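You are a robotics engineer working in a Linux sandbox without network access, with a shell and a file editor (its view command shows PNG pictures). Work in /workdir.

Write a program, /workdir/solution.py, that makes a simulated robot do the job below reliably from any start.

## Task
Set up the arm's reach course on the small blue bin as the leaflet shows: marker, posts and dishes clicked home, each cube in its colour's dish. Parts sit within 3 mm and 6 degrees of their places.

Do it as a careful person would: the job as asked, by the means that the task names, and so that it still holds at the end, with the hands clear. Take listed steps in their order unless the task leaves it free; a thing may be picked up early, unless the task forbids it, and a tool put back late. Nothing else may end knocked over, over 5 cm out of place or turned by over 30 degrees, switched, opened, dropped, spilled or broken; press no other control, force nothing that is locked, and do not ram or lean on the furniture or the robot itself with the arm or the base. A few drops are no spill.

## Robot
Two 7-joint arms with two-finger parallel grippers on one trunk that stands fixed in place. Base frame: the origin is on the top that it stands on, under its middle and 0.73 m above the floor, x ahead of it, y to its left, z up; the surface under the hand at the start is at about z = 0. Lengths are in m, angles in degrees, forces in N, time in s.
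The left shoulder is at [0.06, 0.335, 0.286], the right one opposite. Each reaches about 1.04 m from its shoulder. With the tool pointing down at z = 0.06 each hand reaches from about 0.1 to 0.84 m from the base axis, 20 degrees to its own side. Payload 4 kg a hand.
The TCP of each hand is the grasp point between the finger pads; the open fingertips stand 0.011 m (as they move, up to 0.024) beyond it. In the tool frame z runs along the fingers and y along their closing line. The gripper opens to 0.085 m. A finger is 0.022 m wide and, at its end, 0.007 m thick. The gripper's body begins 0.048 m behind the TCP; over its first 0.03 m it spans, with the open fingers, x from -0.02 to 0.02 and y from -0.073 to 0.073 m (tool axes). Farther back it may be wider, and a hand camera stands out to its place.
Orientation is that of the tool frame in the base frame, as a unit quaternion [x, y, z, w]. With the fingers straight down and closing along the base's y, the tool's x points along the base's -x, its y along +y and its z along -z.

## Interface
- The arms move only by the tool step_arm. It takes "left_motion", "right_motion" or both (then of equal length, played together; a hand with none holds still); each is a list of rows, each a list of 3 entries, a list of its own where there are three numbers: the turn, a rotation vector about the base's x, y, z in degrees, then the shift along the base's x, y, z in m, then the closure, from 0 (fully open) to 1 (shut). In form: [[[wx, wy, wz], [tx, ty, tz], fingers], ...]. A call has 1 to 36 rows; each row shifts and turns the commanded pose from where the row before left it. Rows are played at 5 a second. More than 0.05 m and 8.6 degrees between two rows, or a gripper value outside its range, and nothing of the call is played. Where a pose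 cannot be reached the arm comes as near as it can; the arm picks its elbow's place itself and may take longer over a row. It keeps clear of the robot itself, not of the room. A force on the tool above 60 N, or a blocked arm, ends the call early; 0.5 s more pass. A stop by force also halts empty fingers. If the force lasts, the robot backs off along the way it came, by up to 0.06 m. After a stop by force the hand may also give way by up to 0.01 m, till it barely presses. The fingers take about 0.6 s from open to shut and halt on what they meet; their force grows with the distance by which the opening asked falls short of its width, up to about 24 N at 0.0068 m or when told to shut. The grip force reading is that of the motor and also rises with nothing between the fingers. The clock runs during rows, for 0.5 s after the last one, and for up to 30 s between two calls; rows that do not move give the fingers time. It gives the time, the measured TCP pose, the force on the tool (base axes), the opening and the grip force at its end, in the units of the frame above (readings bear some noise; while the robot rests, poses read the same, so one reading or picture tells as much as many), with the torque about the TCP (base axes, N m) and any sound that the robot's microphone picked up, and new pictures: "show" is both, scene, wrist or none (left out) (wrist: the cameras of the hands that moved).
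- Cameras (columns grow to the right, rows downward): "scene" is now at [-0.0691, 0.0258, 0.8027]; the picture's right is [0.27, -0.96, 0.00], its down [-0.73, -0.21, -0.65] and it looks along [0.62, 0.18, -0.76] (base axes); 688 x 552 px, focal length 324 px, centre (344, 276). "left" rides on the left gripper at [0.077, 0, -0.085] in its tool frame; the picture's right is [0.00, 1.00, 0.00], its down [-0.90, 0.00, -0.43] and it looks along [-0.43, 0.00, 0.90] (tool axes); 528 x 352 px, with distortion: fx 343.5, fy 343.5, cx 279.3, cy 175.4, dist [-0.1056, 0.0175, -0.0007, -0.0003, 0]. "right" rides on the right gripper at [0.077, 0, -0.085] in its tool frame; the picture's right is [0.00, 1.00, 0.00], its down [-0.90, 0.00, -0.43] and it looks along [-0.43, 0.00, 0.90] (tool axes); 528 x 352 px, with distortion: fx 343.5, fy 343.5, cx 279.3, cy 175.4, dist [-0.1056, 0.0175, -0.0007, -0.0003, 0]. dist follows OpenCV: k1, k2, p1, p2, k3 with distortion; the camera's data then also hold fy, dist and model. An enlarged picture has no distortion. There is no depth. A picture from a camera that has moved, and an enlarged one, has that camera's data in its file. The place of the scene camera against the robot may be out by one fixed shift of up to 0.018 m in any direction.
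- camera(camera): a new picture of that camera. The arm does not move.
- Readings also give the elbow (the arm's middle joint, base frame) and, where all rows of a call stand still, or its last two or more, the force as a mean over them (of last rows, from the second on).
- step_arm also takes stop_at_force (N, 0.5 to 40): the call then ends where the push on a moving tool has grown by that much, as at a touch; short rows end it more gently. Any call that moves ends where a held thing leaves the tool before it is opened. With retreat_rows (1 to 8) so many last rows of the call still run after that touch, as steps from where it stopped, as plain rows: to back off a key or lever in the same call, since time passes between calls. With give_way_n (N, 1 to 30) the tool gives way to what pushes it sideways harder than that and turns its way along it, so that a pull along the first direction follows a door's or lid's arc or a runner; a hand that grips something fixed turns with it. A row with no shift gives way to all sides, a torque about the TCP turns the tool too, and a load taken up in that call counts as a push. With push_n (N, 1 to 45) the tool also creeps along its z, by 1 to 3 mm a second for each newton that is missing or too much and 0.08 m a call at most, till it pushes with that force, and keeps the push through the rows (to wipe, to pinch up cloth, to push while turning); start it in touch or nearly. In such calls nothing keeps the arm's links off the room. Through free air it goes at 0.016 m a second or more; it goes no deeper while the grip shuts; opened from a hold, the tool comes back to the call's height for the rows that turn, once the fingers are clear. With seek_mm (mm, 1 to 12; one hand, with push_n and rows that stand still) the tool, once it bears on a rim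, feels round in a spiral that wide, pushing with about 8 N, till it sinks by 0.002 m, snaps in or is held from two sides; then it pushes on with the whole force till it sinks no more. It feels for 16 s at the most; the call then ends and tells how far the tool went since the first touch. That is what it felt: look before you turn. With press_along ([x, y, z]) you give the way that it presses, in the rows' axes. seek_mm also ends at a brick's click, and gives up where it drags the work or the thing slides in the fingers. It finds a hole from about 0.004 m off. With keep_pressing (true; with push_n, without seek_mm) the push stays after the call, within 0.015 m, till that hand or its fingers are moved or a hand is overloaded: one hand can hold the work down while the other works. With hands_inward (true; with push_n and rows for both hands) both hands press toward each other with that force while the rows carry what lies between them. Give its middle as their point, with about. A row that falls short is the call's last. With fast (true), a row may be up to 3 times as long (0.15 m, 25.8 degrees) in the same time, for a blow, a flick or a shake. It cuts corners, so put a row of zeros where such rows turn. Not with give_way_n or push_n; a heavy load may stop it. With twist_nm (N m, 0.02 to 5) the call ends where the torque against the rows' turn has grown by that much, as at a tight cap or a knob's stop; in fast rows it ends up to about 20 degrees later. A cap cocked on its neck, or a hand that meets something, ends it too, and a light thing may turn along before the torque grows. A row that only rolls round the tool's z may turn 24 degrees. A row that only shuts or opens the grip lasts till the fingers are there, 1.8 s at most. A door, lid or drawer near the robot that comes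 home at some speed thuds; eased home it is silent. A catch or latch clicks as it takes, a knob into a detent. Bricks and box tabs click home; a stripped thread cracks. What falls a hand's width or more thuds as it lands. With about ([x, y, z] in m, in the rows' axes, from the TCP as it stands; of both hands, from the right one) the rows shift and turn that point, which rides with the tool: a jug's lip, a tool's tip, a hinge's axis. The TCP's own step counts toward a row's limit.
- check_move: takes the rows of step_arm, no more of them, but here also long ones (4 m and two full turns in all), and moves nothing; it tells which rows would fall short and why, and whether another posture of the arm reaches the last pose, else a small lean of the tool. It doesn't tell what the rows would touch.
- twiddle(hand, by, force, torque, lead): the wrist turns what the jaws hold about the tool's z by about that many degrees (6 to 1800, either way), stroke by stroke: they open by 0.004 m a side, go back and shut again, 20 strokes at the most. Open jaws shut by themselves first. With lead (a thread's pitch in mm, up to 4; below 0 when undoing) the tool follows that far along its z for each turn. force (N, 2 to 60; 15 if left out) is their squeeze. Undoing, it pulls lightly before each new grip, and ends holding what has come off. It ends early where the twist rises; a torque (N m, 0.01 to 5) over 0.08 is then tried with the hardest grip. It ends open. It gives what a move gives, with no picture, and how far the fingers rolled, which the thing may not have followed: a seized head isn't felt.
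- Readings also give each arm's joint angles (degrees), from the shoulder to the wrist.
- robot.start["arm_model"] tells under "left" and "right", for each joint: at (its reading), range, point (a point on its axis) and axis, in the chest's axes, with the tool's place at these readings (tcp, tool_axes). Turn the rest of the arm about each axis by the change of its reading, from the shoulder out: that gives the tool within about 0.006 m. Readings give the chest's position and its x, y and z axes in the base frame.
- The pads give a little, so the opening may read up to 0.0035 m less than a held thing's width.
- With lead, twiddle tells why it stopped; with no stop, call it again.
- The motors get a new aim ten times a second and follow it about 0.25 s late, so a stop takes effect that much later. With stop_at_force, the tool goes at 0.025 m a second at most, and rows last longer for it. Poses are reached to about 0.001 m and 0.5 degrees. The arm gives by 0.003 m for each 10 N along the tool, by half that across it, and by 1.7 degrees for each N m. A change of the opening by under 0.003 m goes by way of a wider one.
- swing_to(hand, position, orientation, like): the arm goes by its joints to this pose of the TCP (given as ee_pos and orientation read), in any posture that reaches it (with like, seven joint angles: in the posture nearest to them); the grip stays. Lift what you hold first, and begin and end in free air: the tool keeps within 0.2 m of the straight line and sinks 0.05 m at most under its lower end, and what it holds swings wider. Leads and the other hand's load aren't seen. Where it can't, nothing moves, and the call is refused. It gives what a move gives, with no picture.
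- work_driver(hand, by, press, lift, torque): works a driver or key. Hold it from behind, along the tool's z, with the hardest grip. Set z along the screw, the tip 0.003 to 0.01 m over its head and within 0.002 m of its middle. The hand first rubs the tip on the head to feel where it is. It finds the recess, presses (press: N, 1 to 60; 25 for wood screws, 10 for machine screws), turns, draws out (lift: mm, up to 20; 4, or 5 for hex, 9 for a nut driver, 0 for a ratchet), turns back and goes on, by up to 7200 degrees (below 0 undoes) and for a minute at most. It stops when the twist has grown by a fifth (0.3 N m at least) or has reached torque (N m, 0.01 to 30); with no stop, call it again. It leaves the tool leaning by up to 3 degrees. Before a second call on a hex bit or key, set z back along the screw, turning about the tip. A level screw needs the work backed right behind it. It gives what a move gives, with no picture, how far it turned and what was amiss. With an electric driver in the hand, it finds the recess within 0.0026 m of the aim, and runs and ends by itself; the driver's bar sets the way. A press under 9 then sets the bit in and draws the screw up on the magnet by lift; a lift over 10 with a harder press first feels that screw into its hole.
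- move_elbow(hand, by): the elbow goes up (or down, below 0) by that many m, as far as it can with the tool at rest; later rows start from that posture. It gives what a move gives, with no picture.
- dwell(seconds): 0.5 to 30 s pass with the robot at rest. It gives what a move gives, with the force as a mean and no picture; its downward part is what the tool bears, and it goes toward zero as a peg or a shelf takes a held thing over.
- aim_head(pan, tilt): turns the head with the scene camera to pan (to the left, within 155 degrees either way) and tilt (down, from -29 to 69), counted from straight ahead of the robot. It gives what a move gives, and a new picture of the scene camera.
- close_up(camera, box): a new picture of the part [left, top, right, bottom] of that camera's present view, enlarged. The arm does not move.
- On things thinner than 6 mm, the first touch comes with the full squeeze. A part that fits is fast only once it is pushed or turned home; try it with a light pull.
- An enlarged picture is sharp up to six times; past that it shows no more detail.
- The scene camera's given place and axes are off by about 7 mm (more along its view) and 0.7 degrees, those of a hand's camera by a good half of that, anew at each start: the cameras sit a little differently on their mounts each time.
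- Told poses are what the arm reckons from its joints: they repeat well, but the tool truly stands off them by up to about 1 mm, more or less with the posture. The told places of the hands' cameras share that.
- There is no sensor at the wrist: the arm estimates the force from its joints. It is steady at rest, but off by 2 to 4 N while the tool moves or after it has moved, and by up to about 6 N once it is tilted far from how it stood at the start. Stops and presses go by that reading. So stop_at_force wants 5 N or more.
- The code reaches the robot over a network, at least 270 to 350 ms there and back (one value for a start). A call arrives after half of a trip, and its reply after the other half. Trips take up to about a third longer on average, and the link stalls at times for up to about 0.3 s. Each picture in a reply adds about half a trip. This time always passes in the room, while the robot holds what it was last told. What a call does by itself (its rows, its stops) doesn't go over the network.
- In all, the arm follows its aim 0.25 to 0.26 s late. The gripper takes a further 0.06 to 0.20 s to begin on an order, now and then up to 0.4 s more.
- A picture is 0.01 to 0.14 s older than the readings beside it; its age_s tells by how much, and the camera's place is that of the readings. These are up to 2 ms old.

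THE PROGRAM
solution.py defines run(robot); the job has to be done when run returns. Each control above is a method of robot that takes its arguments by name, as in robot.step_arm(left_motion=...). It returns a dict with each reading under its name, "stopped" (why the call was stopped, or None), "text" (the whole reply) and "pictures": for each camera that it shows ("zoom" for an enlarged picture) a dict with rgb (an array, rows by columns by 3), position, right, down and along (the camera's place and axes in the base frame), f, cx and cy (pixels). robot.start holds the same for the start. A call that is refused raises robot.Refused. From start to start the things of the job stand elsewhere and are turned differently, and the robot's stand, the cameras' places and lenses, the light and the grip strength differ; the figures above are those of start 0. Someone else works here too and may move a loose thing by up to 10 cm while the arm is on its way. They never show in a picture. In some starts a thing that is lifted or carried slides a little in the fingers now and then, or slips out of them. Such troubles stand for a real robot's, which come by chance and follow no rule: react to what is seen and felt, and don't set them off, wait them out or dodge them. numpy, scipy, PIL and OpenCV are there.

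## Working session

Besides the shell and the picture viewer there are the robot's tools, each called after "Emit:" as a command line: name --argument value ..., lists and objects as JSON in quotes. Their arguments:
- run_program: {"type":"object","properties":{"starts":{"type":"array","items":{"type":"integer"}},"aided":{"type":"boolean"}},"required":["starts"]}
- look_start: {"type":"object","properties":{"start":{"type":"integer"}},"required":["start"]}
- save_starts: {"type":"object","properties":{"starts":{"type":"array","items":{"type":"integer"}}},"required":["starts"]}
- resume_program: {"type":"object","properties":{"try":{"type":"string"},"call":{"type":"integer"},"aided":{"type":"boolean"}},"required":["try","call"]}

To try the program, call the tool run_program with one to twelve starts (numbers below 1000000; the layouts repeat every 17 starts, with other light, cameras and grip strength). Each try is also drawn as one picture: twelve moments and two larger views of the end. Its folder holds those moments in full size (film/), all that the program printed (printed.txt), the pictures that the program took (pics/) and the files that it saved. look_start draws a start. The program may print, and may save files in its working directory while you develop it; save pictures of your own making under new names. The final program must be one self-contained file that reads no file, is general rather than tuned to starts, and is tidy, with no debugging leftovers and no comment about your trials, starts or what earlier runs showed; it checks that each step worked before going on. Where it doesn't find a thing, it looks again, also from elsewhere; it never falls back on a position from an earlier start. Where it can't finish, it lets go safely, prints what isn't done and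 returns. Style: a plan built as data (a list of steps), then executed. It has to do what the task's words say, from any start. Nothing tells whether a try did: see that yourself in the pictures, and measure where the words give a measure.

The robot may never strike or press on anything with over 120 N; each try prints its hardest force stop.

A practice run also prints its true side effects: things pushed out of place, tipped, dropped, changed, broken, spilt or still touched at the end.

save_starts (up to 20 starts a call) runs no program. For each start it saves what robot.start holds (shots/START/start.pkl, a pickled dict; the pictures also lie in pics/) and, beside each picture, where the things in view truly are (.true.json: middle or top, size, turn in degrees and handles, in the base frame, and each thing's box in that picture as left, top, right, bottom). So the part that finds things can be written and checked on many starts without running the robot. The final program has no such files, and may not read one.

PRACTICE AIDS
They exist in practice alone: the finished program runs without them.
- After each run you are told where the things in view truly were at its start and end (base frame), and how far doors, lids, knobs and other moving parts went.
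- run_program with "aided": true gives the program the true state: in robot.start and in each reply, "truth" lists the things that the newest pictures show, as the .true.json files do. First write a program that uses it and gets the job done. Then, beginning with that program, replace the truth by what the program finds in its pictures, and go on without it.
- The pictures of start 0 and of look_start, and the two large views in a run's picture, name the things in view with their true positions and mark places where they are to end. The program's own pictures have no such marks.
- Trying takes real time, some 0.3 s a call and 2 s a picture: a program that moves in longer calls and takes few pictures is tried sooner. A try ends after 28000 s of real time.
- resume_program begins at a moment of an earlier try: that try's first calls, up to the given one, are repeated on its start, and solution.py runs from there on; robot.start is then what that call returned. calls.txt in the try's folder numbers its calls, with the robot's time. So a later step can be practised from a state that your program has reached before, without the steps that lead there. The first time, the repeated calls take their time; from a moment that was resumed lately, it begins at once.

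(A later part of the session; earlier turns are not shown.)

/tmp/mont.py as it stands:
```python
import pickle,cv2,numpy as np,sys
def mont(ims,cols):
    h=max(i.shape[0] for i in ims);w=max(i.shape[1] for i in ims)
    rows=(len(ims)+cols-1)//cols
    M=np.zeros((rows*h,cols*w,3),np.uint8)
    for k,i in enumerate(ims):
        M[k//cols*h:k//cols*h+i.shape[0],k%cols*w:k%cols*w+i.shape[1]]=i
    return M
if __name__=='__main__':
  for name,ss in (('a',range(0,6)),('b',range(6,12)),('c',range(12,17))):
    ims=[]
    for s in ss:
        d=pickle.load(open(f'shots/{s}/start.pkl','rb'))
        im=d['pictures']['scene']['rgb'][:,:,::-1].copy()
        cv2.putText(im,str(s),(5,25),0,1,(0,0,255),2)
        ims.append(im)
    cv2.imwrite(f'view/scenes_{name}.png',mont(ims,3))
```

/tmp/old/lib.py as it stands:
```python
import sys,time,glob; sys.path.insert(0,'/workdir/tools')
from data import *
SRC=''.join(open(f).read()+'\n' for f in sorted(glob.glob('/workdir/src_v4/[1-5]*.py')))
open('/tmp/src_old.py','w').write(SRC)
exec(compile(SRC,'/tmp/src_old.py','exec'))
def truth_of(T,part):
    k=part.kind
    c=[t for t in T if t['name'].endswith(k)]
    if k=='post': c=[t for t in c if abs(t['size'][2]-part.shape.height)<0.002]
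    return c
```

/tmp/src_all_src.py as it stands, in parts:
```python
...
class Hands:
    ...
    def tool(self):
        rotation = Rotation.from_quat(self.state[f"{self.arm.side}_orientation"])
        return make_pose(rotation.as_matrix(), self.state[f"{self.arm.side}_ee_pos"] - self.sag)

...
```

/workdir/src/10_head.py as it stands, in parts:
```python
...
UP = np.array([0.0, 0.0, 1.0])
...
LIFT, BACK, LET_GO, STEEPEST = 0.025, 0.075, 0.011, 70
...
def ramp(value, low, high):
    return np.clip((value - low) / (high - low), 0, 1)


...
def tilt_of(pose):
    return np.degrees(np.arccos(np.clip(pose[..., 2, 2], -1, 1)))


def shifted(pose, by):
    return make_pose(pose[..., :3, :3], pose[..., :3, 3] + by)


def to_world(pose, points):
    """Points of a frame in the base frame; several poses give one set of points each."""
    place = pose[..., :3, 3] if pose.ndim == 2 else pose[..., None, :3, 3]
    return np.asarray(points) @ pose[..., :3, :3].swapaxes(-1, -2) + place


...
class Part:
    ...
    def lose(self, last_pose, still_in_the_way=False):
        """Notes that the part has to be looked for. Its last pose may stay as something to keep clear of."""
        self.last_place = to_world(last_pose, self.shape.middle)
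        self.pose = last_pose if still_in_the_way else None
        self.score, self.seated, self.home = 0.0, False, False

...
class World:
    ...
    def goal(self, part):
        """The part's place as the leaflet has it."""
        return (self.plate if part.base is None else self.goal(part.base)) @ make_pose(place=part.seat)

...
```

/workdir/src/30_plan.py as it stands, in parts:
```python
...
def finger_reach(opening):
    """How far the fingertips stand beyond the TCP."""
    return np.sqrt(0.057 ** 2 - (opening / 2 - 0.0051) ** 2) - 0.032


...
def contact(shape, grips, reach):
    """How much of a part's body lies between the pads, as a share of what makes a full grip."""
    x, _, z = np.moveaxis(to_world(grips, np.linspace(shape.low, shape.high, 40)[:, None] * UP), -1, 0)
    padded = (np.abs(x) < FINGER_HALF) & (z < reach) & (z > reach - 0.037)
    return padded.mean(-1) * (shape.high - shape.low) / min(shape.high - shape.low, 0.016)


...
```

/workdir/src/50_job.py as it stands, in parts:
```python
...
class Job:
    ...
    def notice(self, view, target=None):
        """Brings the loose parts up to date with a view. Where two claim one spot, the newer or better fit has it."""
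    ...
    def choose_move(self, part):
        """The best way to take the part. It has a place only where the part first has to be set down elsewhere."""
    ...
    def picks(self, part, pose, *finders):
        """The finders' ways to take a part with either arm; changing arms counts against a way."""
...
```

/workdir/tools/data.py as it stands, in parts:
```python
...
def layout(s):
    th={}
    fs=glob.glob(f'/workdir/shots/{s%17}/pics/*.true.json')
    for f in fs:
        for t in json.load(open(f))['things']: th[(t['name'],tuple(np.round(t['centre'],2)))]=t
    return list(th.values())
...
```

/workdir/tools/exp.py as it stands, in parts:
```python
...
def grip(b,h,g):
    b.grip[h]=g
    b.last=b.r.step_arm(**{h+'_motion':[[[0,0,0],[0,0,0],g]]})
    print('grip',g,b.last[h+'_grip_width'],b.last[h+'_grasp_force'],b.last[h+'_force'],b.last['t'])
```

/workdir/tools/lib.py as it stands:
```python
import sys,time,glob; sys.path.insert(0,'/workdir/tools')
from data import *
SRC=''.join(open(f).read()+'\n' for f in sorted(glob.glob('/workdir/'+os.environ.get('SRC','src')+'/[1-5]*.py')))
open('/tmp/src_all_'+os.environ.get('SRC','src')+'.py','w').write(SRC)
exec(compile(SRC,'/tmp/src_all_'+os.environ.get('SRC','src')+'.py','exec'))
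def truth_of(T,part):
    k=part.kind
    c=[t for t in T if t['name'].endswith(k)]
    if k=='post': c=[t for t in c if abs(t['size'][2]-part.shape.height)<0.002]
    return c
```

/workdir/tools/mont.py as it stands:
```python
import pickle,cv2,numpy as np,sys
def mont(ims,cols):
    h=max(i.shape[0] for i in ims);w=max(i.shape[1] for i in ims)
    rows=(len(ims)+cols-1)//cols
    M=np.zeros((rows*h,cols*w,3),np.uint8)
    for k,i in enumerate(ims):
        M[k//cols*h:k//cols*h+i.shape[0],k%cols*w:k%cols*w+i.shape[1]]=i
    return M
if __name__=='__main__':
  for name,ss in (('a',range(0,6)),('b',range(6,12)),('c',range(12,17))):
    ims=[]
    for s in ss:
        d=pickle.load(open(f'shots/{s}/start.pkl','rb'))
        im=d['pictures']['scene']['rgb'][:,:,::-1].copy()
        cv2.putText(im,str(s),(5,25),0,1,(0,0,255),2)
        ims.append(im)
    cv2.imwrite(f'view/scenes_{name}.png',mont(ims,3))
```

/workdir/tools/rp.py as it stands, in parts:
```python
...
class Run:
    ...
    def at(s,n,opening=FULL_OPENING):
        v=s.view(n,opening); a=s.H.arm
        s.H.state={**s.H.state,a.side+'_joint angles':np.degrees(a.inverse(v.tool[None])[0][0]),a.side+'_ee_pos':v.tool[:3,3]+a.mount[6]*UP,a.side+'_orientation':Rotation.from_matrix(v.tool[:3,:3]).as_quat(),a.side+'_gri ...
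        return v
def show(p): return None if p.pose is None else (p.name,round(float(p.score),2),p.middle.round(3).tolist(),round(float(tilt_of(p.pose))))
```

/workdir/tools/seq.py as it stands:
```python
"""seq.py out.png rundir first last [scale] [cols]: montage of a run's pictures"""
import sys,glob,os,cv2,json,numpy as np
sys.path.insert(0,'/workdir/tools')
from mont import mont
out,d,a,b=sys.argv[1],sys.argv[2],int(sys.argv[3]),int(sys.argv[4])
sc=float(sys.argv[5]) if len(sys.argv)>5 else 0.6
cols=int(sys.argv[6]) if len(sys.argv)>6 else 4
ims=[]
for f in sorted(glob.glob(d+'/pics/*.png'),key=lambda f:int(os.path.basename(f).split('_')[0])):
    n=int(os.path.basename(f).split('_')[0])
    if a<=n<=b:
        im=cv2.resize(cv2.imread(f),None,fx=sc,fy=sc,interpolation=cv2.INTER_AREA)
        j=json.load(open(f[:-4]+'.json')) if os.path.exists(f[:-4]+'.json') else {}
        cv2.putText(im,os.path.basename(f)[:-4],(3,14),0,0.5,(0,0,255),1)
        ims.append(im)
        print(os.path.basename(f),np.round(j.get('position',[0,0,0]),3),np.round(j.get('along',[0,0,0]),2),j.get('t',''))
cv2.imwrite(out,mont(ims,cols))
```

```bash
cd /workdir && python3 tools/seq.py view/a.png runs/027_start322 153 178 0.9 3
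```

```text
153_left.png [0.452 0.256 0.364] [ 0.    0.58 -0.81] 
157_left.png [0.71  0.475 0.197] [-0.56 -0.15 -0.81] 
160_left.png [0.697 0.47  0.125] [-0.56 -0.15 -0.82] 
163_left.png [0.698 0.471 0.099] [-0.56 -0.15 -0.81] 
167_left.png [0.619 0.26  0.359] [-0.56 -0.15 -0.81] 
169_left.png [0.607 0.257 0.28 ] [-0.56 -0.15 -0.81] 
178_left.png [0.619 0.26  0.357] [-0.56 -0.15 -0.81] 
```

View /workdir/view/a.png

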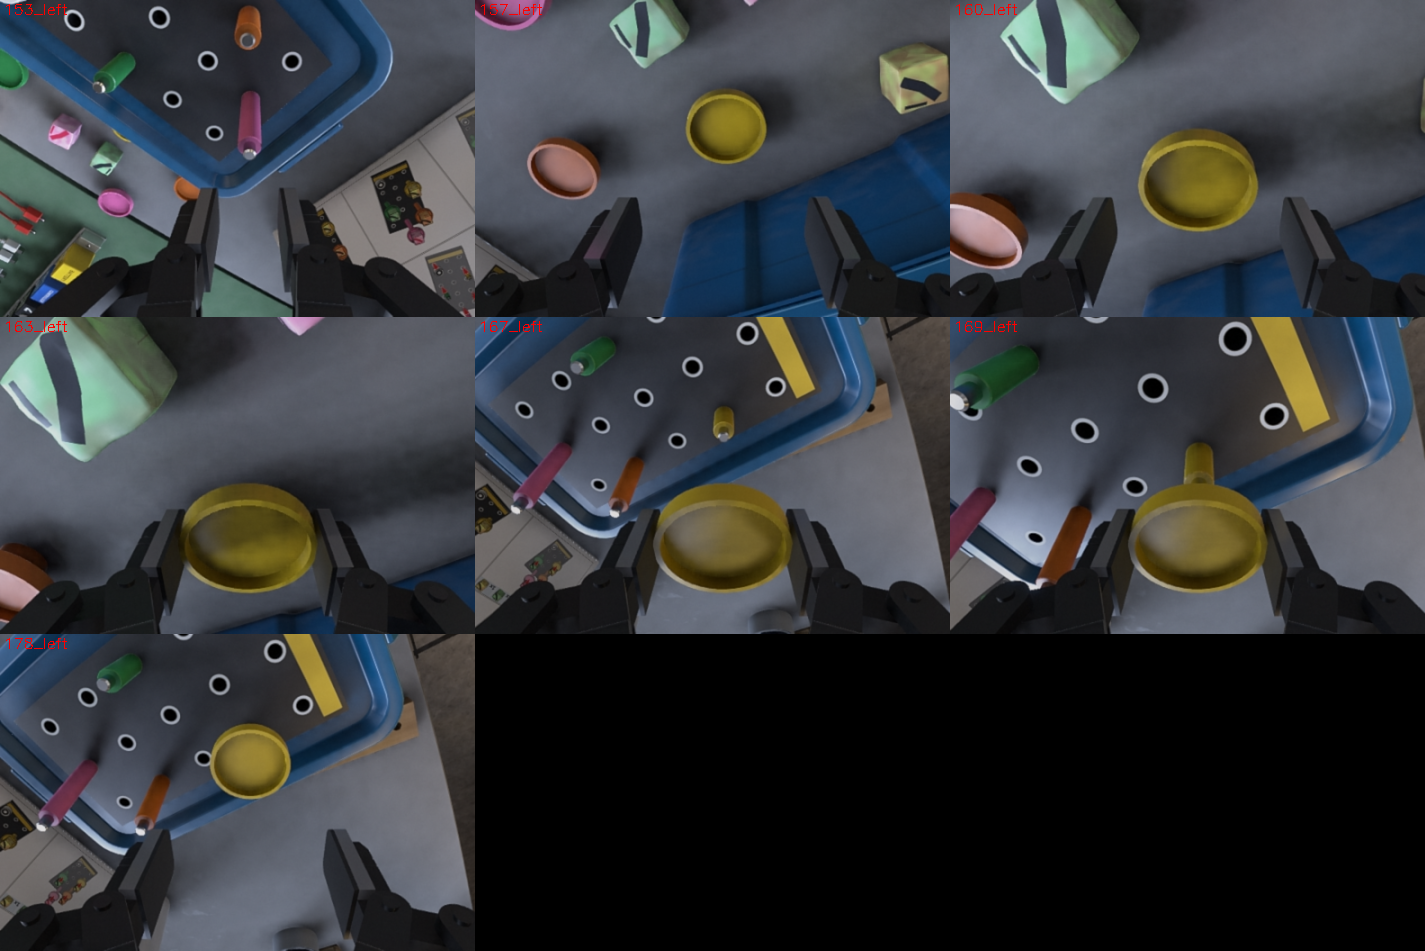

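```bash
cd /workdir && python3 tools/seq.py view/a.png runs/027_start322 180 222 0.8 4; sed -n 130,172p runs/027_start322/calls.txt | tr '\n' ';'
```

```text
183_left.png [0.799 0.366 0.225] [-0.27  0.   -0.96] 
185_left.png [0.811 0.366 0.15 ] [-0.27  0.   -0.96] 
188_left.png [0.811 0.365 0.126] [-0.26  0.01 -0.96] 
194_left.png [0.517 0.297 0.494] [-0.1  -0.06 -0.99] 
196_left.png [0.751 0.359 0.393] [-0.13  0.   -0.99] 
201_left.png [0.769 0.318 0.223] [ 0.06  0.24 -0.97] 
203_left.png [0.782 0.365 0.167] [ 0.06  0.24 -0.97] 
211_left.png [0.516 0.297 0.495] [-0.   -0.12 -0.99] 
213_left.png [0.689 0.297 0.375] [ 0.19  0.11 -0.98] 
215_left.png [0.729 0.253 0.394] [-0.06 -0.1  -0.99] 
217_left.png [0.69  0.633 0.375] [ 0.13 -0.3  -0.95] 
219_left.png [0.623 0.36  0.393] [-0.12  0.   -0.99] 
222_left.png [0.664 0.278 0.491] [-0.33  0.18 -0.93] 
130 314.5 s step_arm;131 316.4 s step_arm;132 316.8 s camera;133 319.5 s step_arm;134 320.9 s swing_to;135 323.2 s swing_to;136 323.5 s camera;137 327.9 s step_arm;138 328.3 s camera;139 330.0 s step_arm;140 333.6 s step_arm;141 336.4 s step_arm;142 337.4 s step_arm;143 339.9 s step_arm;144 341.2 s step_arm;145 343.7 s step_arm;146 344.0 s camera;147 346.1 s step_arm;148 348.7 s swing_to;149 350.1 s swing_to;150 350.4 s camera;151 354.7 s step_arm;152 355.1 s camera;153 357.3 s step_arm;154 359.1 s step_arm;155 359.4 s camera;156 362.9 s step_arm;157 364.7 s step_arm;158 367.2 s step_arm;159 371.1 s swing_to;160 371.5 s camera;161 376.1 s swing_to;162 376.4 s camera;163 380.9 s step_arm;164 384.6 s swing_to;165 388.4 s swing_to;166 388.9 s camera;167 393.4 s step_arm;168 393.8 s camera;169 396.2 s step_arm;170 398.1 s step_arm;171 401.4 s step_arm;172 402.7 s step_arm;
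```

View /workdir/view/a.png

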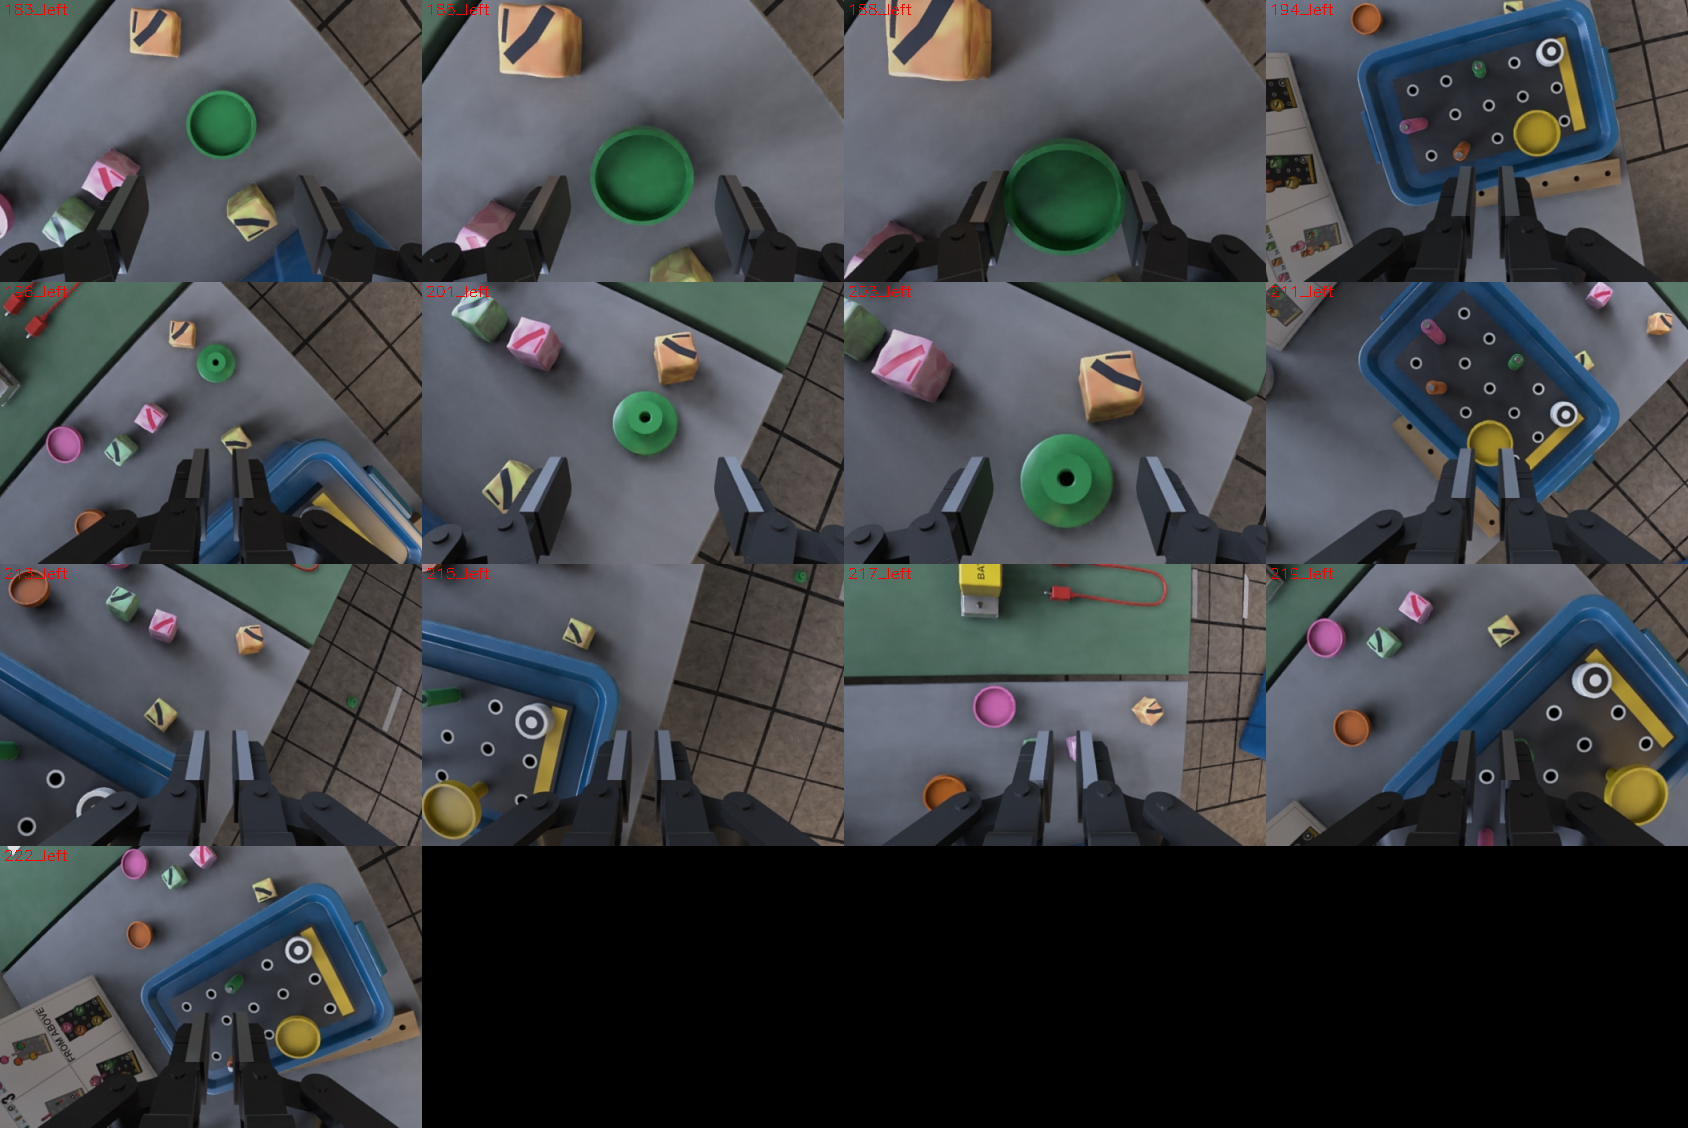

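```bash
cd /workdir && cat > /tmp/a.py <<'E'
import sys; sys.path.insert(0,'/workdir/tools')
from rp import *
A=layout(16); pl=[t for t in A if 'peg plate' in t['name']][0]
R=Run('027_start322',pl['centre'][:2]); W=R.W; J=R.J
print('sag',R.mount[6])
p=W.parts['green dish']; p.last_place=np.array([.78,.37,0])
for n in (196,201,203):
    v=R.at(n, 0.011 if n==196 else 0.069); 
    J.notice(v,p); print(n,show(p), 'tool',v.tool[:3,3].round(4),'z',v.tool[:3,2].round(2),'y',v.tool[:3,1].round(2),'lean',(180-tilt_of(v.tool)).round(1))
T=v.tool
# the pick is LIFT below, slanted
for z in np.arange(0.0,0.03,0.001):
    pk=shifted(T,-LIFT*(UP-0.4*ramp(np.array([T[2,3]-LIFT]),0.028,0.020)*T[:3,2]*(1,1,0))); break
print('pick',pk[:3,3].round(4)); g=np.linalg.inv(pk)@p.pose
print('body middle in tool',(to_world(g,p.shape.middle)*1000).round(1),'reach',finger_reach(p.width), finger_reach(p.width+.016))
print('contact',contact(p.shape,g,finger_reach(p.width)))
for z in (p.shape.low,p.shape.high): print((to_world(g,[0,0,z])*1000).round(1))
E
OMP_NUM_THREADS=1 python3 /tmp/a.py
```

```text
sag 0.0009948586004488362
196 ('green dish', 0.88, [0.783, 0.37, 0.005], 180) tool [0.7041 0.3594 0.2876] z [ 0.31  0.   -0.95] y [ 0. -1. -0.] lean 18.3
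201 ('green dish', 0.92, [0.783, 0.37, 0.005], 180) tool [0.7673 0.314  0.1074] z [ 0.16  0.62 -0.77] y [ 0.97 -0.26 -0.  ] lean 40.0
203 ('green dish', 0.92, [0.783, 0.369, 0.005], 180) tool [0.78   0.3606 0.0512] z [ 0.16  0.62 -0.77] y [ 0.97 -0.26 -0.  ] lean 40.0
pick [0.7804 0.362  0.0262]
body middle in tool [-8.1  0.6 21.6] reach 0.020830294339516983 0.016832775878501932
contact 0.4
[-5.2  0.6 18.1]
[-10.9   0.6  25. ]
```

```bash
cd /workdir && cat > /tmp/a.py <<'E'
import sys; sys.path.insert(0,'/workdir/tools')
from rp import *
import time
A=layout(16); pl=[t for t in A if 'peg plate' in t['name']][0]
R=Run('027_start322',pl['centre'][:2]); W=R.W; J=R.J
for n in list(R.P)[:12]:
    if n>=22: J.notice(R.at(n))
corners = [(x * 0.08, y * 0.14, 0) for x in (-1, 1) for y in (-1, 1)]
W.table_spots += [*to_world(W.plate, corners), *(arm.shoulder for arm in J.hands.arms)]
for q in W.parts.values():
    if q.kind in('marker','post') or q.name=='yellow dish': q.pose=W.goal(q); q.home=q.seated=True; q.score=1
p=W.parts['green dish']; p.lose(p.pose)
v=R.at(196,0.011); J.notice(v,p)
for q in W.parts.values(): print(show(q))
p.attempts=2
pickle.dump((W.plate,W.leaflet,W.holder.pose,{q.name:(q.pose,q.score,q.home) for q in W.parts.values()},W.table_spots,J.hands.state['left_joint angles']),open('/tmp/s322.pkl','wb'))
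def d(m): 
    return '%s lean%.0f tooltilt%.0f cost%.1f contact%.2f mid%s spare%d'%(m.arm.side,np.degrees(np.arctan2(m.grip[0,2],-m.grip[2,2])),180-tilt_of(m.pick),m.cost,contact(p.shape,m.grip,finger_reach(p.width)),(to_world(m.grip,p.shape.middle)*1000).round(1),(m.jaws.open-p.width)*1000)+('' if m.place is None else ' ->%s tilt%.0f'%(m.place[:3,3].round(2),tilt_of(m.place@m.grip)))
for m in J.picks(p,p.pose,square_picks): print('  ',d(m))
t=time.time(); m=J.choose_move(p); print(d(m),time.time()-t)
E
OMP_NUM_THREADS=1 python3 /tmp/a.py
```

```text
('start marker', 1.0, [0.616, 0.267, 0.142], 0)
('yellow post', 1.0, [0.519, 0.236, 0.147], 0)
('green post', 1.0, [0.551, 0.332, 0.154], 0)
('orange post', 1.0, [0.455, 0.301, 0.161], 0)
('pink post', 1.0, [0.454, 0.365, 0.168], 0)
('yellow dish', 1.0, [0.519, 0.236, 0.18], 0)
('green dish', 0.88, [0.783, 0.37, 0.005], 180)
('orange dish', 0.79, [0.542, 0.558, 0.02], 0)
('pink dish', 0.87, [0.669, 0.589, 0.02], 0)
('yellow cube', 1.0, [0.675, 0.342, 0.016], 0)
('green cube', 0.93, [0.661, 0.506, 0.016], 0)
('orange cube', 0.95, [0.82, 0.414, 0.016], 0)
('pink cube', 0.95, [0.708, 0.46, 0.016], 0)
   left lean-140 tooltilt40 cost10.8 contact0.60 mid[-7.9 -0.  20.2] spare16
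   left lean140 tooltilt40 cost11.4 contact0.60 mid[ 7.9 -0.  20.2] spare16
   left lean-140 tooltilt40 cost11.6 contact0.60 mid[-7.9 -0.  20.2] spare9
   left lean140 tooltilt40 cost12.2 contact0.60 mid[ 7.9 -0.  20.2] spare9
   left lean170 tooltilt10 cost12.5 contact0.60 mid[ 1.6 -0.  19.9] spare16
   left lean-170 tooltilt10 cost13.1 contact0.60 mid[-1.6 -0.  19.9] spare16
   left lean170 tooltilt10 cost13.3 contact0.60 mid[ 1.6 -0.  19.9] spare9
   left lean-170 tooltilt10 cost13.9 contact0.60 mid[-1.6 -0.  19.9] spare9
left lean140 tooltilt40 cost11.8 contact0.60 mid[ 7.9 -0.  20.2] spare16 ->[ 0.43 -0.01  0.03] tilt90 0.8420360088348389
```

```bash
cd /workdir && cat > solution.py <<'E'
import numpy as np
def run(robot):
    s=robot.start
    print('start',s.get('left_ee_pos'),s.get('left_orientation'),s.get('left_grip_width'),s.get('left_force'))
    def st(rows,**k):
        r=robot.step_arm(left_motion=rows,**k)
        print(r['left_ee_pos'],r['left_grip_width'],r['left_grasp_force'],r['left_force'],r.get('heard'),r['stopped'])
        r=robot.camera(camera='left')
        print('   ',[(t['name'],t['centre'],t['tilt']) for t in r.get('truth',[]) if 'dish' in t['name']])
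    r=robot.camera(camera='left'); print('   ',[(t['name'],t['centre'],t['tilt']) for t in r.get('truth',[]) if 'dish' in t['name']])
    st([[[0,0,0],[0,0,0],1]])
    st([[[0,0,0],[0,0,0.0125],1]]*2)
    st([[[0,0,0],[-0.002,-0.008,0.010],1]]*2)
    st([[[0,0,0],[-0.002,-0.008,0.010],1]]*4)
    st([[[0,0,0],[0,0,0],1]]*10)
E
```

```text
(no output)
```

Emit:
resume_program --try "027_start322" --call 169 --aided true

```text
start 322: the program ran to its end; ended at 410 s after 11 calls; force stops 0; side effects: none; picture: runs/028_start322/film.png
truly, at the start (base frame, m): target cube middle [0.676, 0.341, 0.016], turned 126.0 degrees; target cube middle [0.662, 0.506, 0.016], turned 48.0 degrees; target cube middle [0.822, 0.415, 0.016], turned -5.0 degrees; target cube middle [0.709, 0.46, 0.016], turned -124.0 degrees; start marker middle [0.749, 0.22, 0.015], turned -16.0 degrees; target post middle [0.255, 0.287, 0.025], turned 160.0 degrees; target dish middle [0.61, 0.447, 0.012], turned 35.0 degrees; target post middle [0.486, 0.097, 0.038], turned 39.0 degrees; target dish middle [0.754, 0.367, 0.012], turned -54.0 degrees; target post middle [0.376, 0.232, 0.045], turned 39.0 degrees; target dish middle [0.543, 0.557, 0.012], turned 31.0 degrees; target post middle [0.45, 0.142, 0.052], turned 39.0 degrees; target dish middle [0.67, 0.589, 0.012], turned -29.0 degrees; course leaflet middle [0.204, 0.591, 0.133], turned 46.0 degrees; post holder middle [0.45, 0.142, 0.009], turned 39.0 degrees; peg plate middle [0.522, 0.298, 0.125], turned 45.0 degrees
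truly, at the end (base frame, m): target cube middle [0.676, 0.341, 0.016], turned 126.0 degrees; target cube middle [0.662, 0.506, 0.016], turned 48.0 degrees; target cube middle [0.822, 0.415, 0.016], turned -5.0 degrees; target cube middle [0.709, 0.46, 0.016], turned -124.0 degrees; start marker middle [0.615, 0.265, 0.136], turned 12.0 degrees; target dish middle [0.518, 0.234, 0.173], turned 34.0 degrees; target post middle [0.55, 0.33, 0.153], turned 53.0 degrees; target dish middle [0.773, 0.33, 0.012], turned -125.0 degrees; target post middle [0.454, 0.299, 0.16], turned 39.0 degrees; target dish middle [0.543, 0.557, 0.012], turned 31.0 degrees; target dish middle [0.67, 0.589, 0.012], turned -29.0 degrees; peg plate middle [0.52, 0.296, 0.125], turned 45.0 degrees; small bin lid middle [0.519, 0.298, 0.119], turned 45.0 degrees; small bin middle [0.519, 0.298, 0.063], turned 45.0 degrees; power lead middle [0.93, 0.576, 0.003]; power plug middle [0.84, 0.632, 0.008], turned 45.0 degrees
start [0.7808, 0.3614, 0.0261] [0.746, 0.57, 0.274, -0.208] 0.0688 [-3.1, -1.3, -2.5]
    [('target dish', [0.784, 0.37, 0.012], 180), ('target dish', [0.543, 0.557, 0.012], 0), ('target dish', [0.67, 0.589, 0.012], 0)]
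[0.7809, 0.3614, 0.0264] 0.0528 21.8 [-2.9, -0.6, -1.9] None None
    [('target dish', [0.783, 0.37, 0.012], 180), ('target dish', [0.543, 0.557, 0.012], 0), ('target dish', [0.67, 0.589, 0.012], 0)]
[0.781, 0.3615, 0.0507] 0.0528 21.9 [-1.9, 0.9, -2.9] None None
    [('target dish', [0.784, 0.37, 0.036], 180), ('target dish', [0.543, 0.557, 0.012], 0), ('target dish', [0.67, 0.589, 0.012], 0)]
[0.7766, 0.3458, 0.0709] 0.0528 21.4 [-0.9, -0.6, -1.8] None None
    [('target dish', [0.779, 0.355, 0.057], 180), ('target dish', [0.543, 0.557, 0.012], 0), ('target dish', [0.67, 0.589, 0.012], 0)]
[0.7695, 0.3138, 0.1114] 0.0 16.8 [0.5, -1.6, -3.6] None stopped in row 4 (left hand): the held thing left the tool; the commanded pose is now the measured one
    [('target dish', [0.773, 0.33, 0.012], 180), ('target dish', [0.543, 0.557, 0.012], 0), ('target dish', [0.67, 0.589, 0.012], 0)]
[0.7695, 0.3138, 0.1113] 0.0 16.7 [-0.2, -1.8, -3.2] None None
    [('target dish', [0.773, 0.33, 0.012], 180), ('target dish', [0.543, 0.557, 0.012], 0), ('target dish', [0.67, 0.589, 0.012], 0)]
```

```bash
cd /workdir && cat > solution.py <<'E'
import numpy as np
def run(robot):
    s=robot.start
    def st(rows,**k):
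        r=robot.step_arm(left_motion=rows,**k)
        print(r['left_ee_pos'],r['left_grip_width'],r['left_grasp_force'],r['left_force'],r.get('heard'),r['stopped'])
        r=robot.camera(camera='left')
        print('   ',[(t['centre'],t['tilt']) for t in r.get('truth',[]) if 'dish' in t['name']][:1])
    st([[[0,0,0],[0.0015,0.0017,0.013],0.2]])
    st([[[0,0,0],[0,0,0],1]])
    st([[[0,0,0],[0,0,0.0125],1]]*2)
    st([[[0,0,0],[-0.002,-0.008,0.010],1]]*2)
    st([[[0,0,0],[-0.002,-0.008,0.010],1]]*4)
    st([[[0,0,0],[-0.002,-0.008,0.010],1]]*4)
    st([[[0,0,0],[0,0,0],1]]*10)
E
```

```text
(no output)
```

Emit:
resume_program --try "027_start322" --call 169 --aided true

```text
start 322: the program ran to its end; ended at 412 s after 14 calls; force stops 0; side effects: course dish green is still touched; picture: runs/029_start322/film.png
truly, at the start (base frame, m): target cube middle [0.676, 0.341, 0.016], turned 126.0 degrees; target cube middle [0.662, 0.506, 0.016], turned 48.0 degrees; target cube middle [0.822, 0.415, 0.016], turned -5.0 degrees; target cube middle [0.709, 0.46, 0.016], turned -124.0 degrees; start marker middle [0.749, 0.22, 0.015], turned -16.0 degrees; target post middle [0.255, 0.287, 0.025], turned 160.0 degrees; target dish middle [0.61, 0.447, 0.012], turned 35.0 degrees; target post middle [0.486, 0.097, 0.038], turned 39.0 degrees; target dish middle [0.754, 0.367, 0.012], turned -54.0 degrees; target post middle [0.376, 0.232, 0.045], turned 39.0 degrees; target dish middle [0.543, 0.557, 0.012], turned 31.0 degrees; target post middle [0.45, 0.142, 0.052], turned 39.0 degrees; target dish middle [0.67, 0.589, 0.012], turned -29.0 degrees; course leaflet middle [0.204, 0.591, 0.133], turned 46.0 degrees; post holder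 middle [0.45, 0.142, 0.009], turned 39.0 degrees; peg plate middle [0.522, 0.298, 0.125], turned 45.0 degrees
truly, at the end (base frame, m): target cube middle [0.676, 0.341, 0.016], turned 126.0 degrees; target cube middle [0.662, 0.506, 0.016], turned 48.0 degrees; target cube middle [0.822, 0.415, 0.016], turned -5.0 degrees; target cube middle [0.709, 0.46, 0.016], turned -124.0 degrees; start marker middle [0.615, 0.265, 0.136], turned 12.0 degrees; target dish middle [0.518, 0.234, 0.173], turned 34.0 degrees; target dish middle [0.764, 0.289, 0.137], turned -125.0 degrees; target post middle [0.454, 0.299, 0.16], turned 39.0 degrees; target dish middle [0.543, 0.557, 0.012], turned 31.0 degrees; target dish middle [0.67, 0.589, 0.012], turned -29.0 degrees; peg plate middle [0.52, 0.296, 0.125], turned 45.0 degrees; small bin lid middle [0.519, 0.298, 0.119], turned 45.0 degrees; small bin middle [0.519, 0.298, 0.063], turned 45.0 degrees; power lead middle [0.93, 0.576, 0.003]; post holder middle [0.448, 0.142, 0.009], turned 39.0 degrees; power plug middle [0.84, 0.632, 0.008], turned 45.0 degrees
[0.7825, 0.3636, 0.0383] 0.0688 0.1 [-1.2, -2.0, -3.4] None None
    [([0.518, 0.234, 0.173], 0)]
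[0.7828, 0.3636, 0.039] 0.0255 22.3 [-0.8, -1.2, -1.5] None None
    [([0.518, 0.234, 0.173], 0)]
[0.7825, 0.3638, 0.0642] 0.0255 21.4 [-0.5, -0.2, -3.7] None None
    [([0.518, 0.234, 0.173], 0)]
[0.7782, 0.3474, 0.0843] 0.0255 21.7 [0.4, -0.5, -1.9] None None
    [([0.518, 0.234, 0.173], 0)]
[0.7701, 0.3152, 0.1241] 0.0255 21.7 [1.2, -1.2, -4.5] None None
    [([0.518, 0.234, 0.173], 0)]
[0.7622, 0.2831, 0.1636] 0.0255 21.8 [-0.3, -1.2, -4.3] None None
    [([0.518, 0.234, 0.173], 0)]
[0.7624, 0.2835, 0.1638] 0.0255 22.1 [0.5, -2.8, -3.4] None None
    [([0.518, 0.234, 0.173], 0)]
```

```bash
cd /workdir && sed -i 's/\[0.0015,0.0017,0.013\],0.2/[0,0,0.0],0.2/; s/if .dish. in t\[.name.\]\]\[:1\]/if "dish" in t["name"] and t["centre"][0]>0.7]/' solution.py && cat solution.py
```

```text
import numpy as np
def run(robot):
    s=robot.start
    def st(rows,**k):
        r=robot.step_arm(left_motion=rows,**k)
        print(r['left_ee_pos'],r['left_grip_width'],r['left_grasp_force'],r['left_force'],r.get('heard'),r['stopped'])
        r=robot.camera(camera='left')
        print('   ',[(t['centre'],t['tilt']) for t in r.get('truth',[]) if "dish" in t["name"] and t["centre"][0]>0.7])
    st([[[0,0,0],[0,0,0.0],0.2]])
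    st([[[0,0,0],[0,0,0],1]])
    st([[[0,0,0],[0,0,0.0125],1]]*2)
    st([[[0,0,0],[-0.002,-0.008,0.010],1]]*2)
    st([[[0,0,0],[-0.002,-0.008,0.010],1]]*4)
    st([[[0,0,0],[-0.002,-0.008,0.010],1]]*4)
    st([[[0,0,0],[0,0,0],1]]*10)
```

Emit:
resume_program --try "027_start322" --call 169 --aided true

```text
start 322: the program ran to its end; ended at 412 s after 14 calls; force stops 0; side effects: course dish green is still touched; picture: runs/030_start322/film.png
truly, at the start (base frame, m): target cube middle [0.676, 0.341, 0.016], turned 126.0 degrees; target cube middle [0.662, 0.506, 0.016], turned 48.0 degrees; target cube middle [0.822, 0.415, 0.016], turned -5.0 degrees; target cube middle [0.709, 0.46, 0.016], turned -124.0 degrees; start marker middle [0.749, 0.22, 0.015], turned -16.0 degrees; target post middle [0.255, 0.287, 0.025], turned 160.0 degrees; target dish middle [0.61, 0.447, 0.012], turned 35.0 degrees; target post middle [0.486, 0.097, 0.038], turned 39.0 degrees; target dish middle [0.754, 0.367, 0.012], turned -54.0 degrees; target post middle [0.376, 0.232, 0.045], turned 39.0 degrees; target dish middle [0.543, 0.557, 0.012], turned 31.0 degrees; target post middle [0.45, 0.142, 0.052], turned 39.0 degrees; target dish middle [0.67, 0.589, 0.012], turned -29.0 degrees; course leaflet middle [0.204, 0.591, 0.133], turned 46.0 degrees; post holder middle [0.45, 0.142, 0.009], turned 39.0 degrees; peg plate middle [0.522, 0.298, 0.125], turned 45.0 degrees
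truly, at the end (base frame, m): target cube middle [0.676, 0.341, 0.016], turned 126.0 degrees; target cube middle [0.662, 0.506, 0.016], turned 48.0 degrees; target cube middle [0.822, 0.415, 0.016], turned -5.0 degrees; target cube middle [0.709, 0.46, 0.016], turned -124.0 degrees; start marker middle [0.615, 0.265, 0.136], turned 12.0 degrees; target dish middle [0.518, 0.234, 0.173], turned 34.0 degrees; target dish middle [0.764, 0.29, 0.137], turned -125.0 degrees; target dish middle [0.543, 0.557, 0.012], turned 31.0 degrees; target dish middle [0.67, 0.589, 0.012], turned -29.0 degrees; peg plate middle [0.52, 0.296, 0.125], turned 45.0 degrees; small bin lid middle [0.519, 0.298, 0.119], turned 45.0 degrees; small bin middle [0.519, 0.298, 0.063], turned 45.0 degrees; power lead middle [0.93, 0.576, 0.003]; post holder middle [0.448, 0.142, 0.009], turned 39.0 degrees; power plug middle [0.84, 0.632, 0.008], turned 45.0 degrees
[0.7808, 0.3614, 0.0263] 0.0688 0.1 [-3.1, -1.5, -2.2] None None
    [([0.784, 0.37, 0.012], 180)]
[0.7808, 0.3615, 0.0262] 0.0528 21.9 [-1.9, -1.8, -1.5] None None
    [([0.783, 0.37, 0.012], 180)]
[0.7809, 0.3619, 0.0511] 0.0528 22.1 [-0.5, 0.3, -1.6] None None
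    [([0.783, 0.37, 0.037], 180)]
[0.7776, 0.3457, 0.0715] 0.0528 21.8 [1.2, -1.6, -2.7] None None
    [([0.78, 0.355, 0.057], 180)]
[0.7691, 0.3141, 0.1106] 0.0528 21.9 [-1.9, -1.9, -2.0] None None
    [([0.772, 0.323, 0.097], 180)]
[0.761, 0.2815, 0.1505] 0.0528 21.8 [-0.6, 0.5, -3.0] None None
    [([0.763, 0.29, 0.137], 180)]
[0.761, 0.2814, 0.1508] 0.0528 21.3 [-0.6, -1.2, -4.4] None None
    [([0.764, 0.29, 0.137], 180)]
```

```bash
cd /workdir && cp view/solution_v10.py solution.py; for f in runs/*/log.txt; do grep -H -B0 "left the tool" $f | cut -c1-170; done; echo; grep -c "DROP" runs/*/log.txt | grep -v ":0" | tr '\n' ' '; echo; grep -H "slipped" runs/*/printed.txt | cut -c1-140
```

```text
runs/023_start7/log.txt: 592.1    #246 swing_to {} stopped (left hand): the held thing left the tool; the commanded pose is now the measured  heard None [] F [-1.0, -1.1,

runs/015_start36/log.txt:4 runs/015_start38/log.txt:5 runs/015_start39/log.txt:4 runs/015_start43/log.txt:4 runs/017_start50/log.txt:5 runs/017_start56/log.txt:7 runs/017_start57/log.txt:6 runs/017_start60/log.txt:6 runs/026_start10/log.txt:6 runs/026_start14/log.txt:4 runs/026_start3/log.txt:2 runs/026_start9/log.txt:8 
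runs/011_start35/printed.txt:put in the pink dish: the pink dish slipped out of the fingers
runs/013_start30/printed.txt:put in the pink dish: the pink dish slipped out of the fingers
runs/013_start42/printed.txt:put in the start marker: the start marker slipped out of the fingers
runs/015_start36/printed.txt:put in the start marker: the start marker slipped out of the fingers
runs/015_start36/printed.txt:put in the green dish: the green dish slipped out of the fingers
runs/015_start36/printed.txt:put in the orange dish: the orange dish slipped out of the fingers
runs/015_start36/printed.txt:put in the pink dish: the pink dish slipped out of the fingers
runs/015_start38/printed.txt:put in the yellow post: the yellow post slipped out of the fingers
runs/015_start38/printed.txt:put in the green post: the green post slipped out of the fingers
runs/015_start38/printed.txt:put in the green post: the green post slipped out of the fingers
runs/015_start38/printed.txt:put in the yellow dish: the yellow dish slipped out of the fingers
runs/015_start38/printed.txt:put in the orange dish: the orange dish slipped out of the fingers
runs/015_start38/printed.txt:put in the start marker: the start marker slipped out of the fingers
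runs/015_start39/printed.txt:put in the yellow post: the yellow post slipped out of the fingers
runs/015_start39/printed.txt:put in the green post: the green post slipped out of the fingers
runs/015_start39/printed.txt:put in the orange post: the orange post slipped out of the fingers
runs/015_start43/printed.txt:put in the start marker: the start marker slipped out of the fingers
runs/015_start43/printed.txt:put in the orange post: the orange post slipped out of the fingers
runs/015_start43/printed.txt:put in the pink post: the pink post slipped out of the fingers
runs/015_start43/printed.txt:put in the green dish: the green dish slipped out of the fingers
runs/016_start27/printed.txt:put in the pink dish: the pink dish slipped out of the fingers
runs/016_start32/printed.txt:put in the orange post: the orange post slipped out of the fingers
runs/016_start32/printed.txt:put in the orange post: the orange post slipped out of the fingers
runs/017_start50/printed.txt:put in the pink post: the pink post slipped out of the fingers
runs/017_start50/printed.txt:put in the yellow dish: the yellow dish slipped out of the fingers
runs/017_start50/printed.txt:put in the orange dish: the orange dish slipped out of the fingers
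runs/017_start50/printed.txt:put in the pink dish: the pink dish slipped out of the fingers
runs/017_start50/printed.txt:put in the green cube: the green cube slipped out of the fingers
runs/017_start56/printed.txt:put in the start marker: the start marker slipped out of the fingers
runs/017_start56/printed.txt:put in the orange post: the orange post slipped out of the fingers
runs/017_start56/printed.txt:put in the pink post: the pink post slipped out of the fingers
runs/017_start56/printed.txt:put in the yellow dish: the yellow dish slipped out of the fingers
runs/017_start56/printed.txt:put in the green dish: the green dish slipped out of the fingers
runs/017_start56/printed.txt:put in the orange dish: the orange dish slipped out of the fingers
runs/017_start56/printed.txt:put in the pink post: the pink post slipped out of the fingers
runs/017_start56/printed.txt:put in the pink dish: the pink dish slipped out of the fingers
runs/017_start57/printed.txt:put in the start marker: the start marker slipped out of the fingers
runs/017_start57/printed.txt:put in the green post: the green post slipped out of the fingers
runs/017_start57/printed.txt:put in the orange post: the orange post slipped out of the fingers
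runs/017_start57/printed.txt:put in the pink post: the pink post slipped out of the fingers
runs/017_start57/printed.txt:put in the yellow dish: the yellow dish slipped out of the fingers
runs/017_start57/printed.txt:put in the green cube: the green cube slipped out of the fingers
runs/017_start60/printed.txt:put in the start marker: the start marker slipped out of the fingers
runs/017_start60/printed.txt:put in the start marker: the start marker slipped out of the fingers
runs/017_start60/printed.txt:put in the green post: the green post slipped out of the fingers
runs/017_start60/printed.txt:put in the green post: the green post slipped out of the fingers
runs/017_start60/printed.txt:put in the pink post: the pink post slipped out of the fingers
runs/017_start60/printed.txt:put in the green dish: the green dish slipped out of the fingers
runs/017_start60/printed.txt:put in the orange dish: the orange dish slipped out of the fingers
runs/017_start60/printed.txt:put in the pink dish: the pink dish slipped out of the fingers
runs/019_start26/printed.txt:take pink post: the pink post slipped out of the fingers
runs/019_start26/printed.txt:take pink post: the pink post slipped out of the fingers
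runs/019_start26/printed.txt:take pink post: the pink post slipped out of the fingers
runs/019_start67/printed.txt:toss: the pink post slipped out of the fingers
runs/022_start213/printed.txt:put in the green dish: the green dish slipped out of the fingers
runs/022_start213/printed.txt:put in the green dish: the green dish slipped out of the fingers
runs/022_start216/printed.txt:put in the orange post: the orange post slipped out of the fingers
runs/022_start216/printed.txt:put in the yellow dish: the yellow dish slipped out of the fingers
runs/023_start0/printed.txt:toss: the pink post slipped out of the fingers
runs/023_start0/printed.txt:take pink post: the pink post slipped out of the fingers
runs/023_start12/printed.txt:toss: the pink post slipped out of the fingers
runs/023_start16/printed.txt:take pink post: the pink post slipped out of the fingers
runs/023_start16/printed.txt:take pink post: the pink post slipped out of the fingers
runs/023_start16/printed.txt:take pink post: the pink post slipped out of the fingers
runs/023_start16/printed.txt:take orange post: the orange post slipped out of the fingers
runs/023_start7/printed.txt:seat: the green post slipped out of the fingers
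runs/025_start12/printed.txt:toss: the green post slipped out of the fingers
runs/025_start5/printed.txt:take pink post: the pink post slipped out of the fingers
runs/025_start5/printed.txt:toss: the green post slipped out of the fingers
runs/025_start7/printed.txt:take pink post: the pink post slipped out of the fingers
runs/026_start10/printed.txt:put in the start marker: the start marker slipped out of the fingers
runs/026_start10/printed.txt:put in the yellow post: the yellow post slipped out of the fingers
runs/026_start10/printed.txt:put in the green post: the green post slipped out of the fingers
runs/026_start10/printed.txt:put in the yellow dish: the yellow dish slipped out of the fingers
runs/026_start10/printed.txt:put in the green cube: the green cube slipped out of the fingers
runs/026_start14/printed.txt:put in the start marker: the start marker slipped out of the fingers
runs/026_start14/printed.txt:put in the yellow dish: the yellow dish slipped out of the fingers
runs/026_start14/printed.txt:put in the green dish: the green dish slipped out of the fingers
runs/026_start14/printed.txt:put in the orange cube: the orange cube slipped out of the fingers
runs/026_start3/printed.txt:put in the start marker: the start marker slipped out of the fingers
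runs/026_start3/printed.txt:put in the pink dish: the pink dish slipped out of the fingers
runs/026_start9/printed.txt:put in the yellow post: the yellow post slipped out of the fingers
runs/026_start9/printed.txt:put in the green post: the green post slipped out of the fingers
runs/026_start9/printed.txt:put in the orange post: the orange post slipped out of the fingers
runs/026_start9/printed.txt:put in the pink post: the pink post slipped out of the fingers
runs/026_start9/printed.txt:put in the yellow dish: the yellow dish slipped out of the fingers
runs/026_start9/printed.txt:put in the orange dish: the orange dish slipped out of the fingers
runs/026_start9/printed.txt:put in the green cube: the green cube slipped out of the fingers
runs/026_start9/printed.txt:put in the orange cube: the orange cube slipped out of the fingers
runs/027_start310/printed.txt:put in the pink dish: the pink dish slipped out of the fingers
runs/027_start316/printed.txt:put in the pink dish: the pink dish slipped out of the fingers
runs/027_start320/printed.txt:put in the start marker: the start marker slipped out of the fingers
runs/027_start322/printed.txt:put in the green dish: the green dish slipped out of the fingers
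runs/027_start322/printed.txt:put in the green dish: the green dish slipped out of the fingers
```

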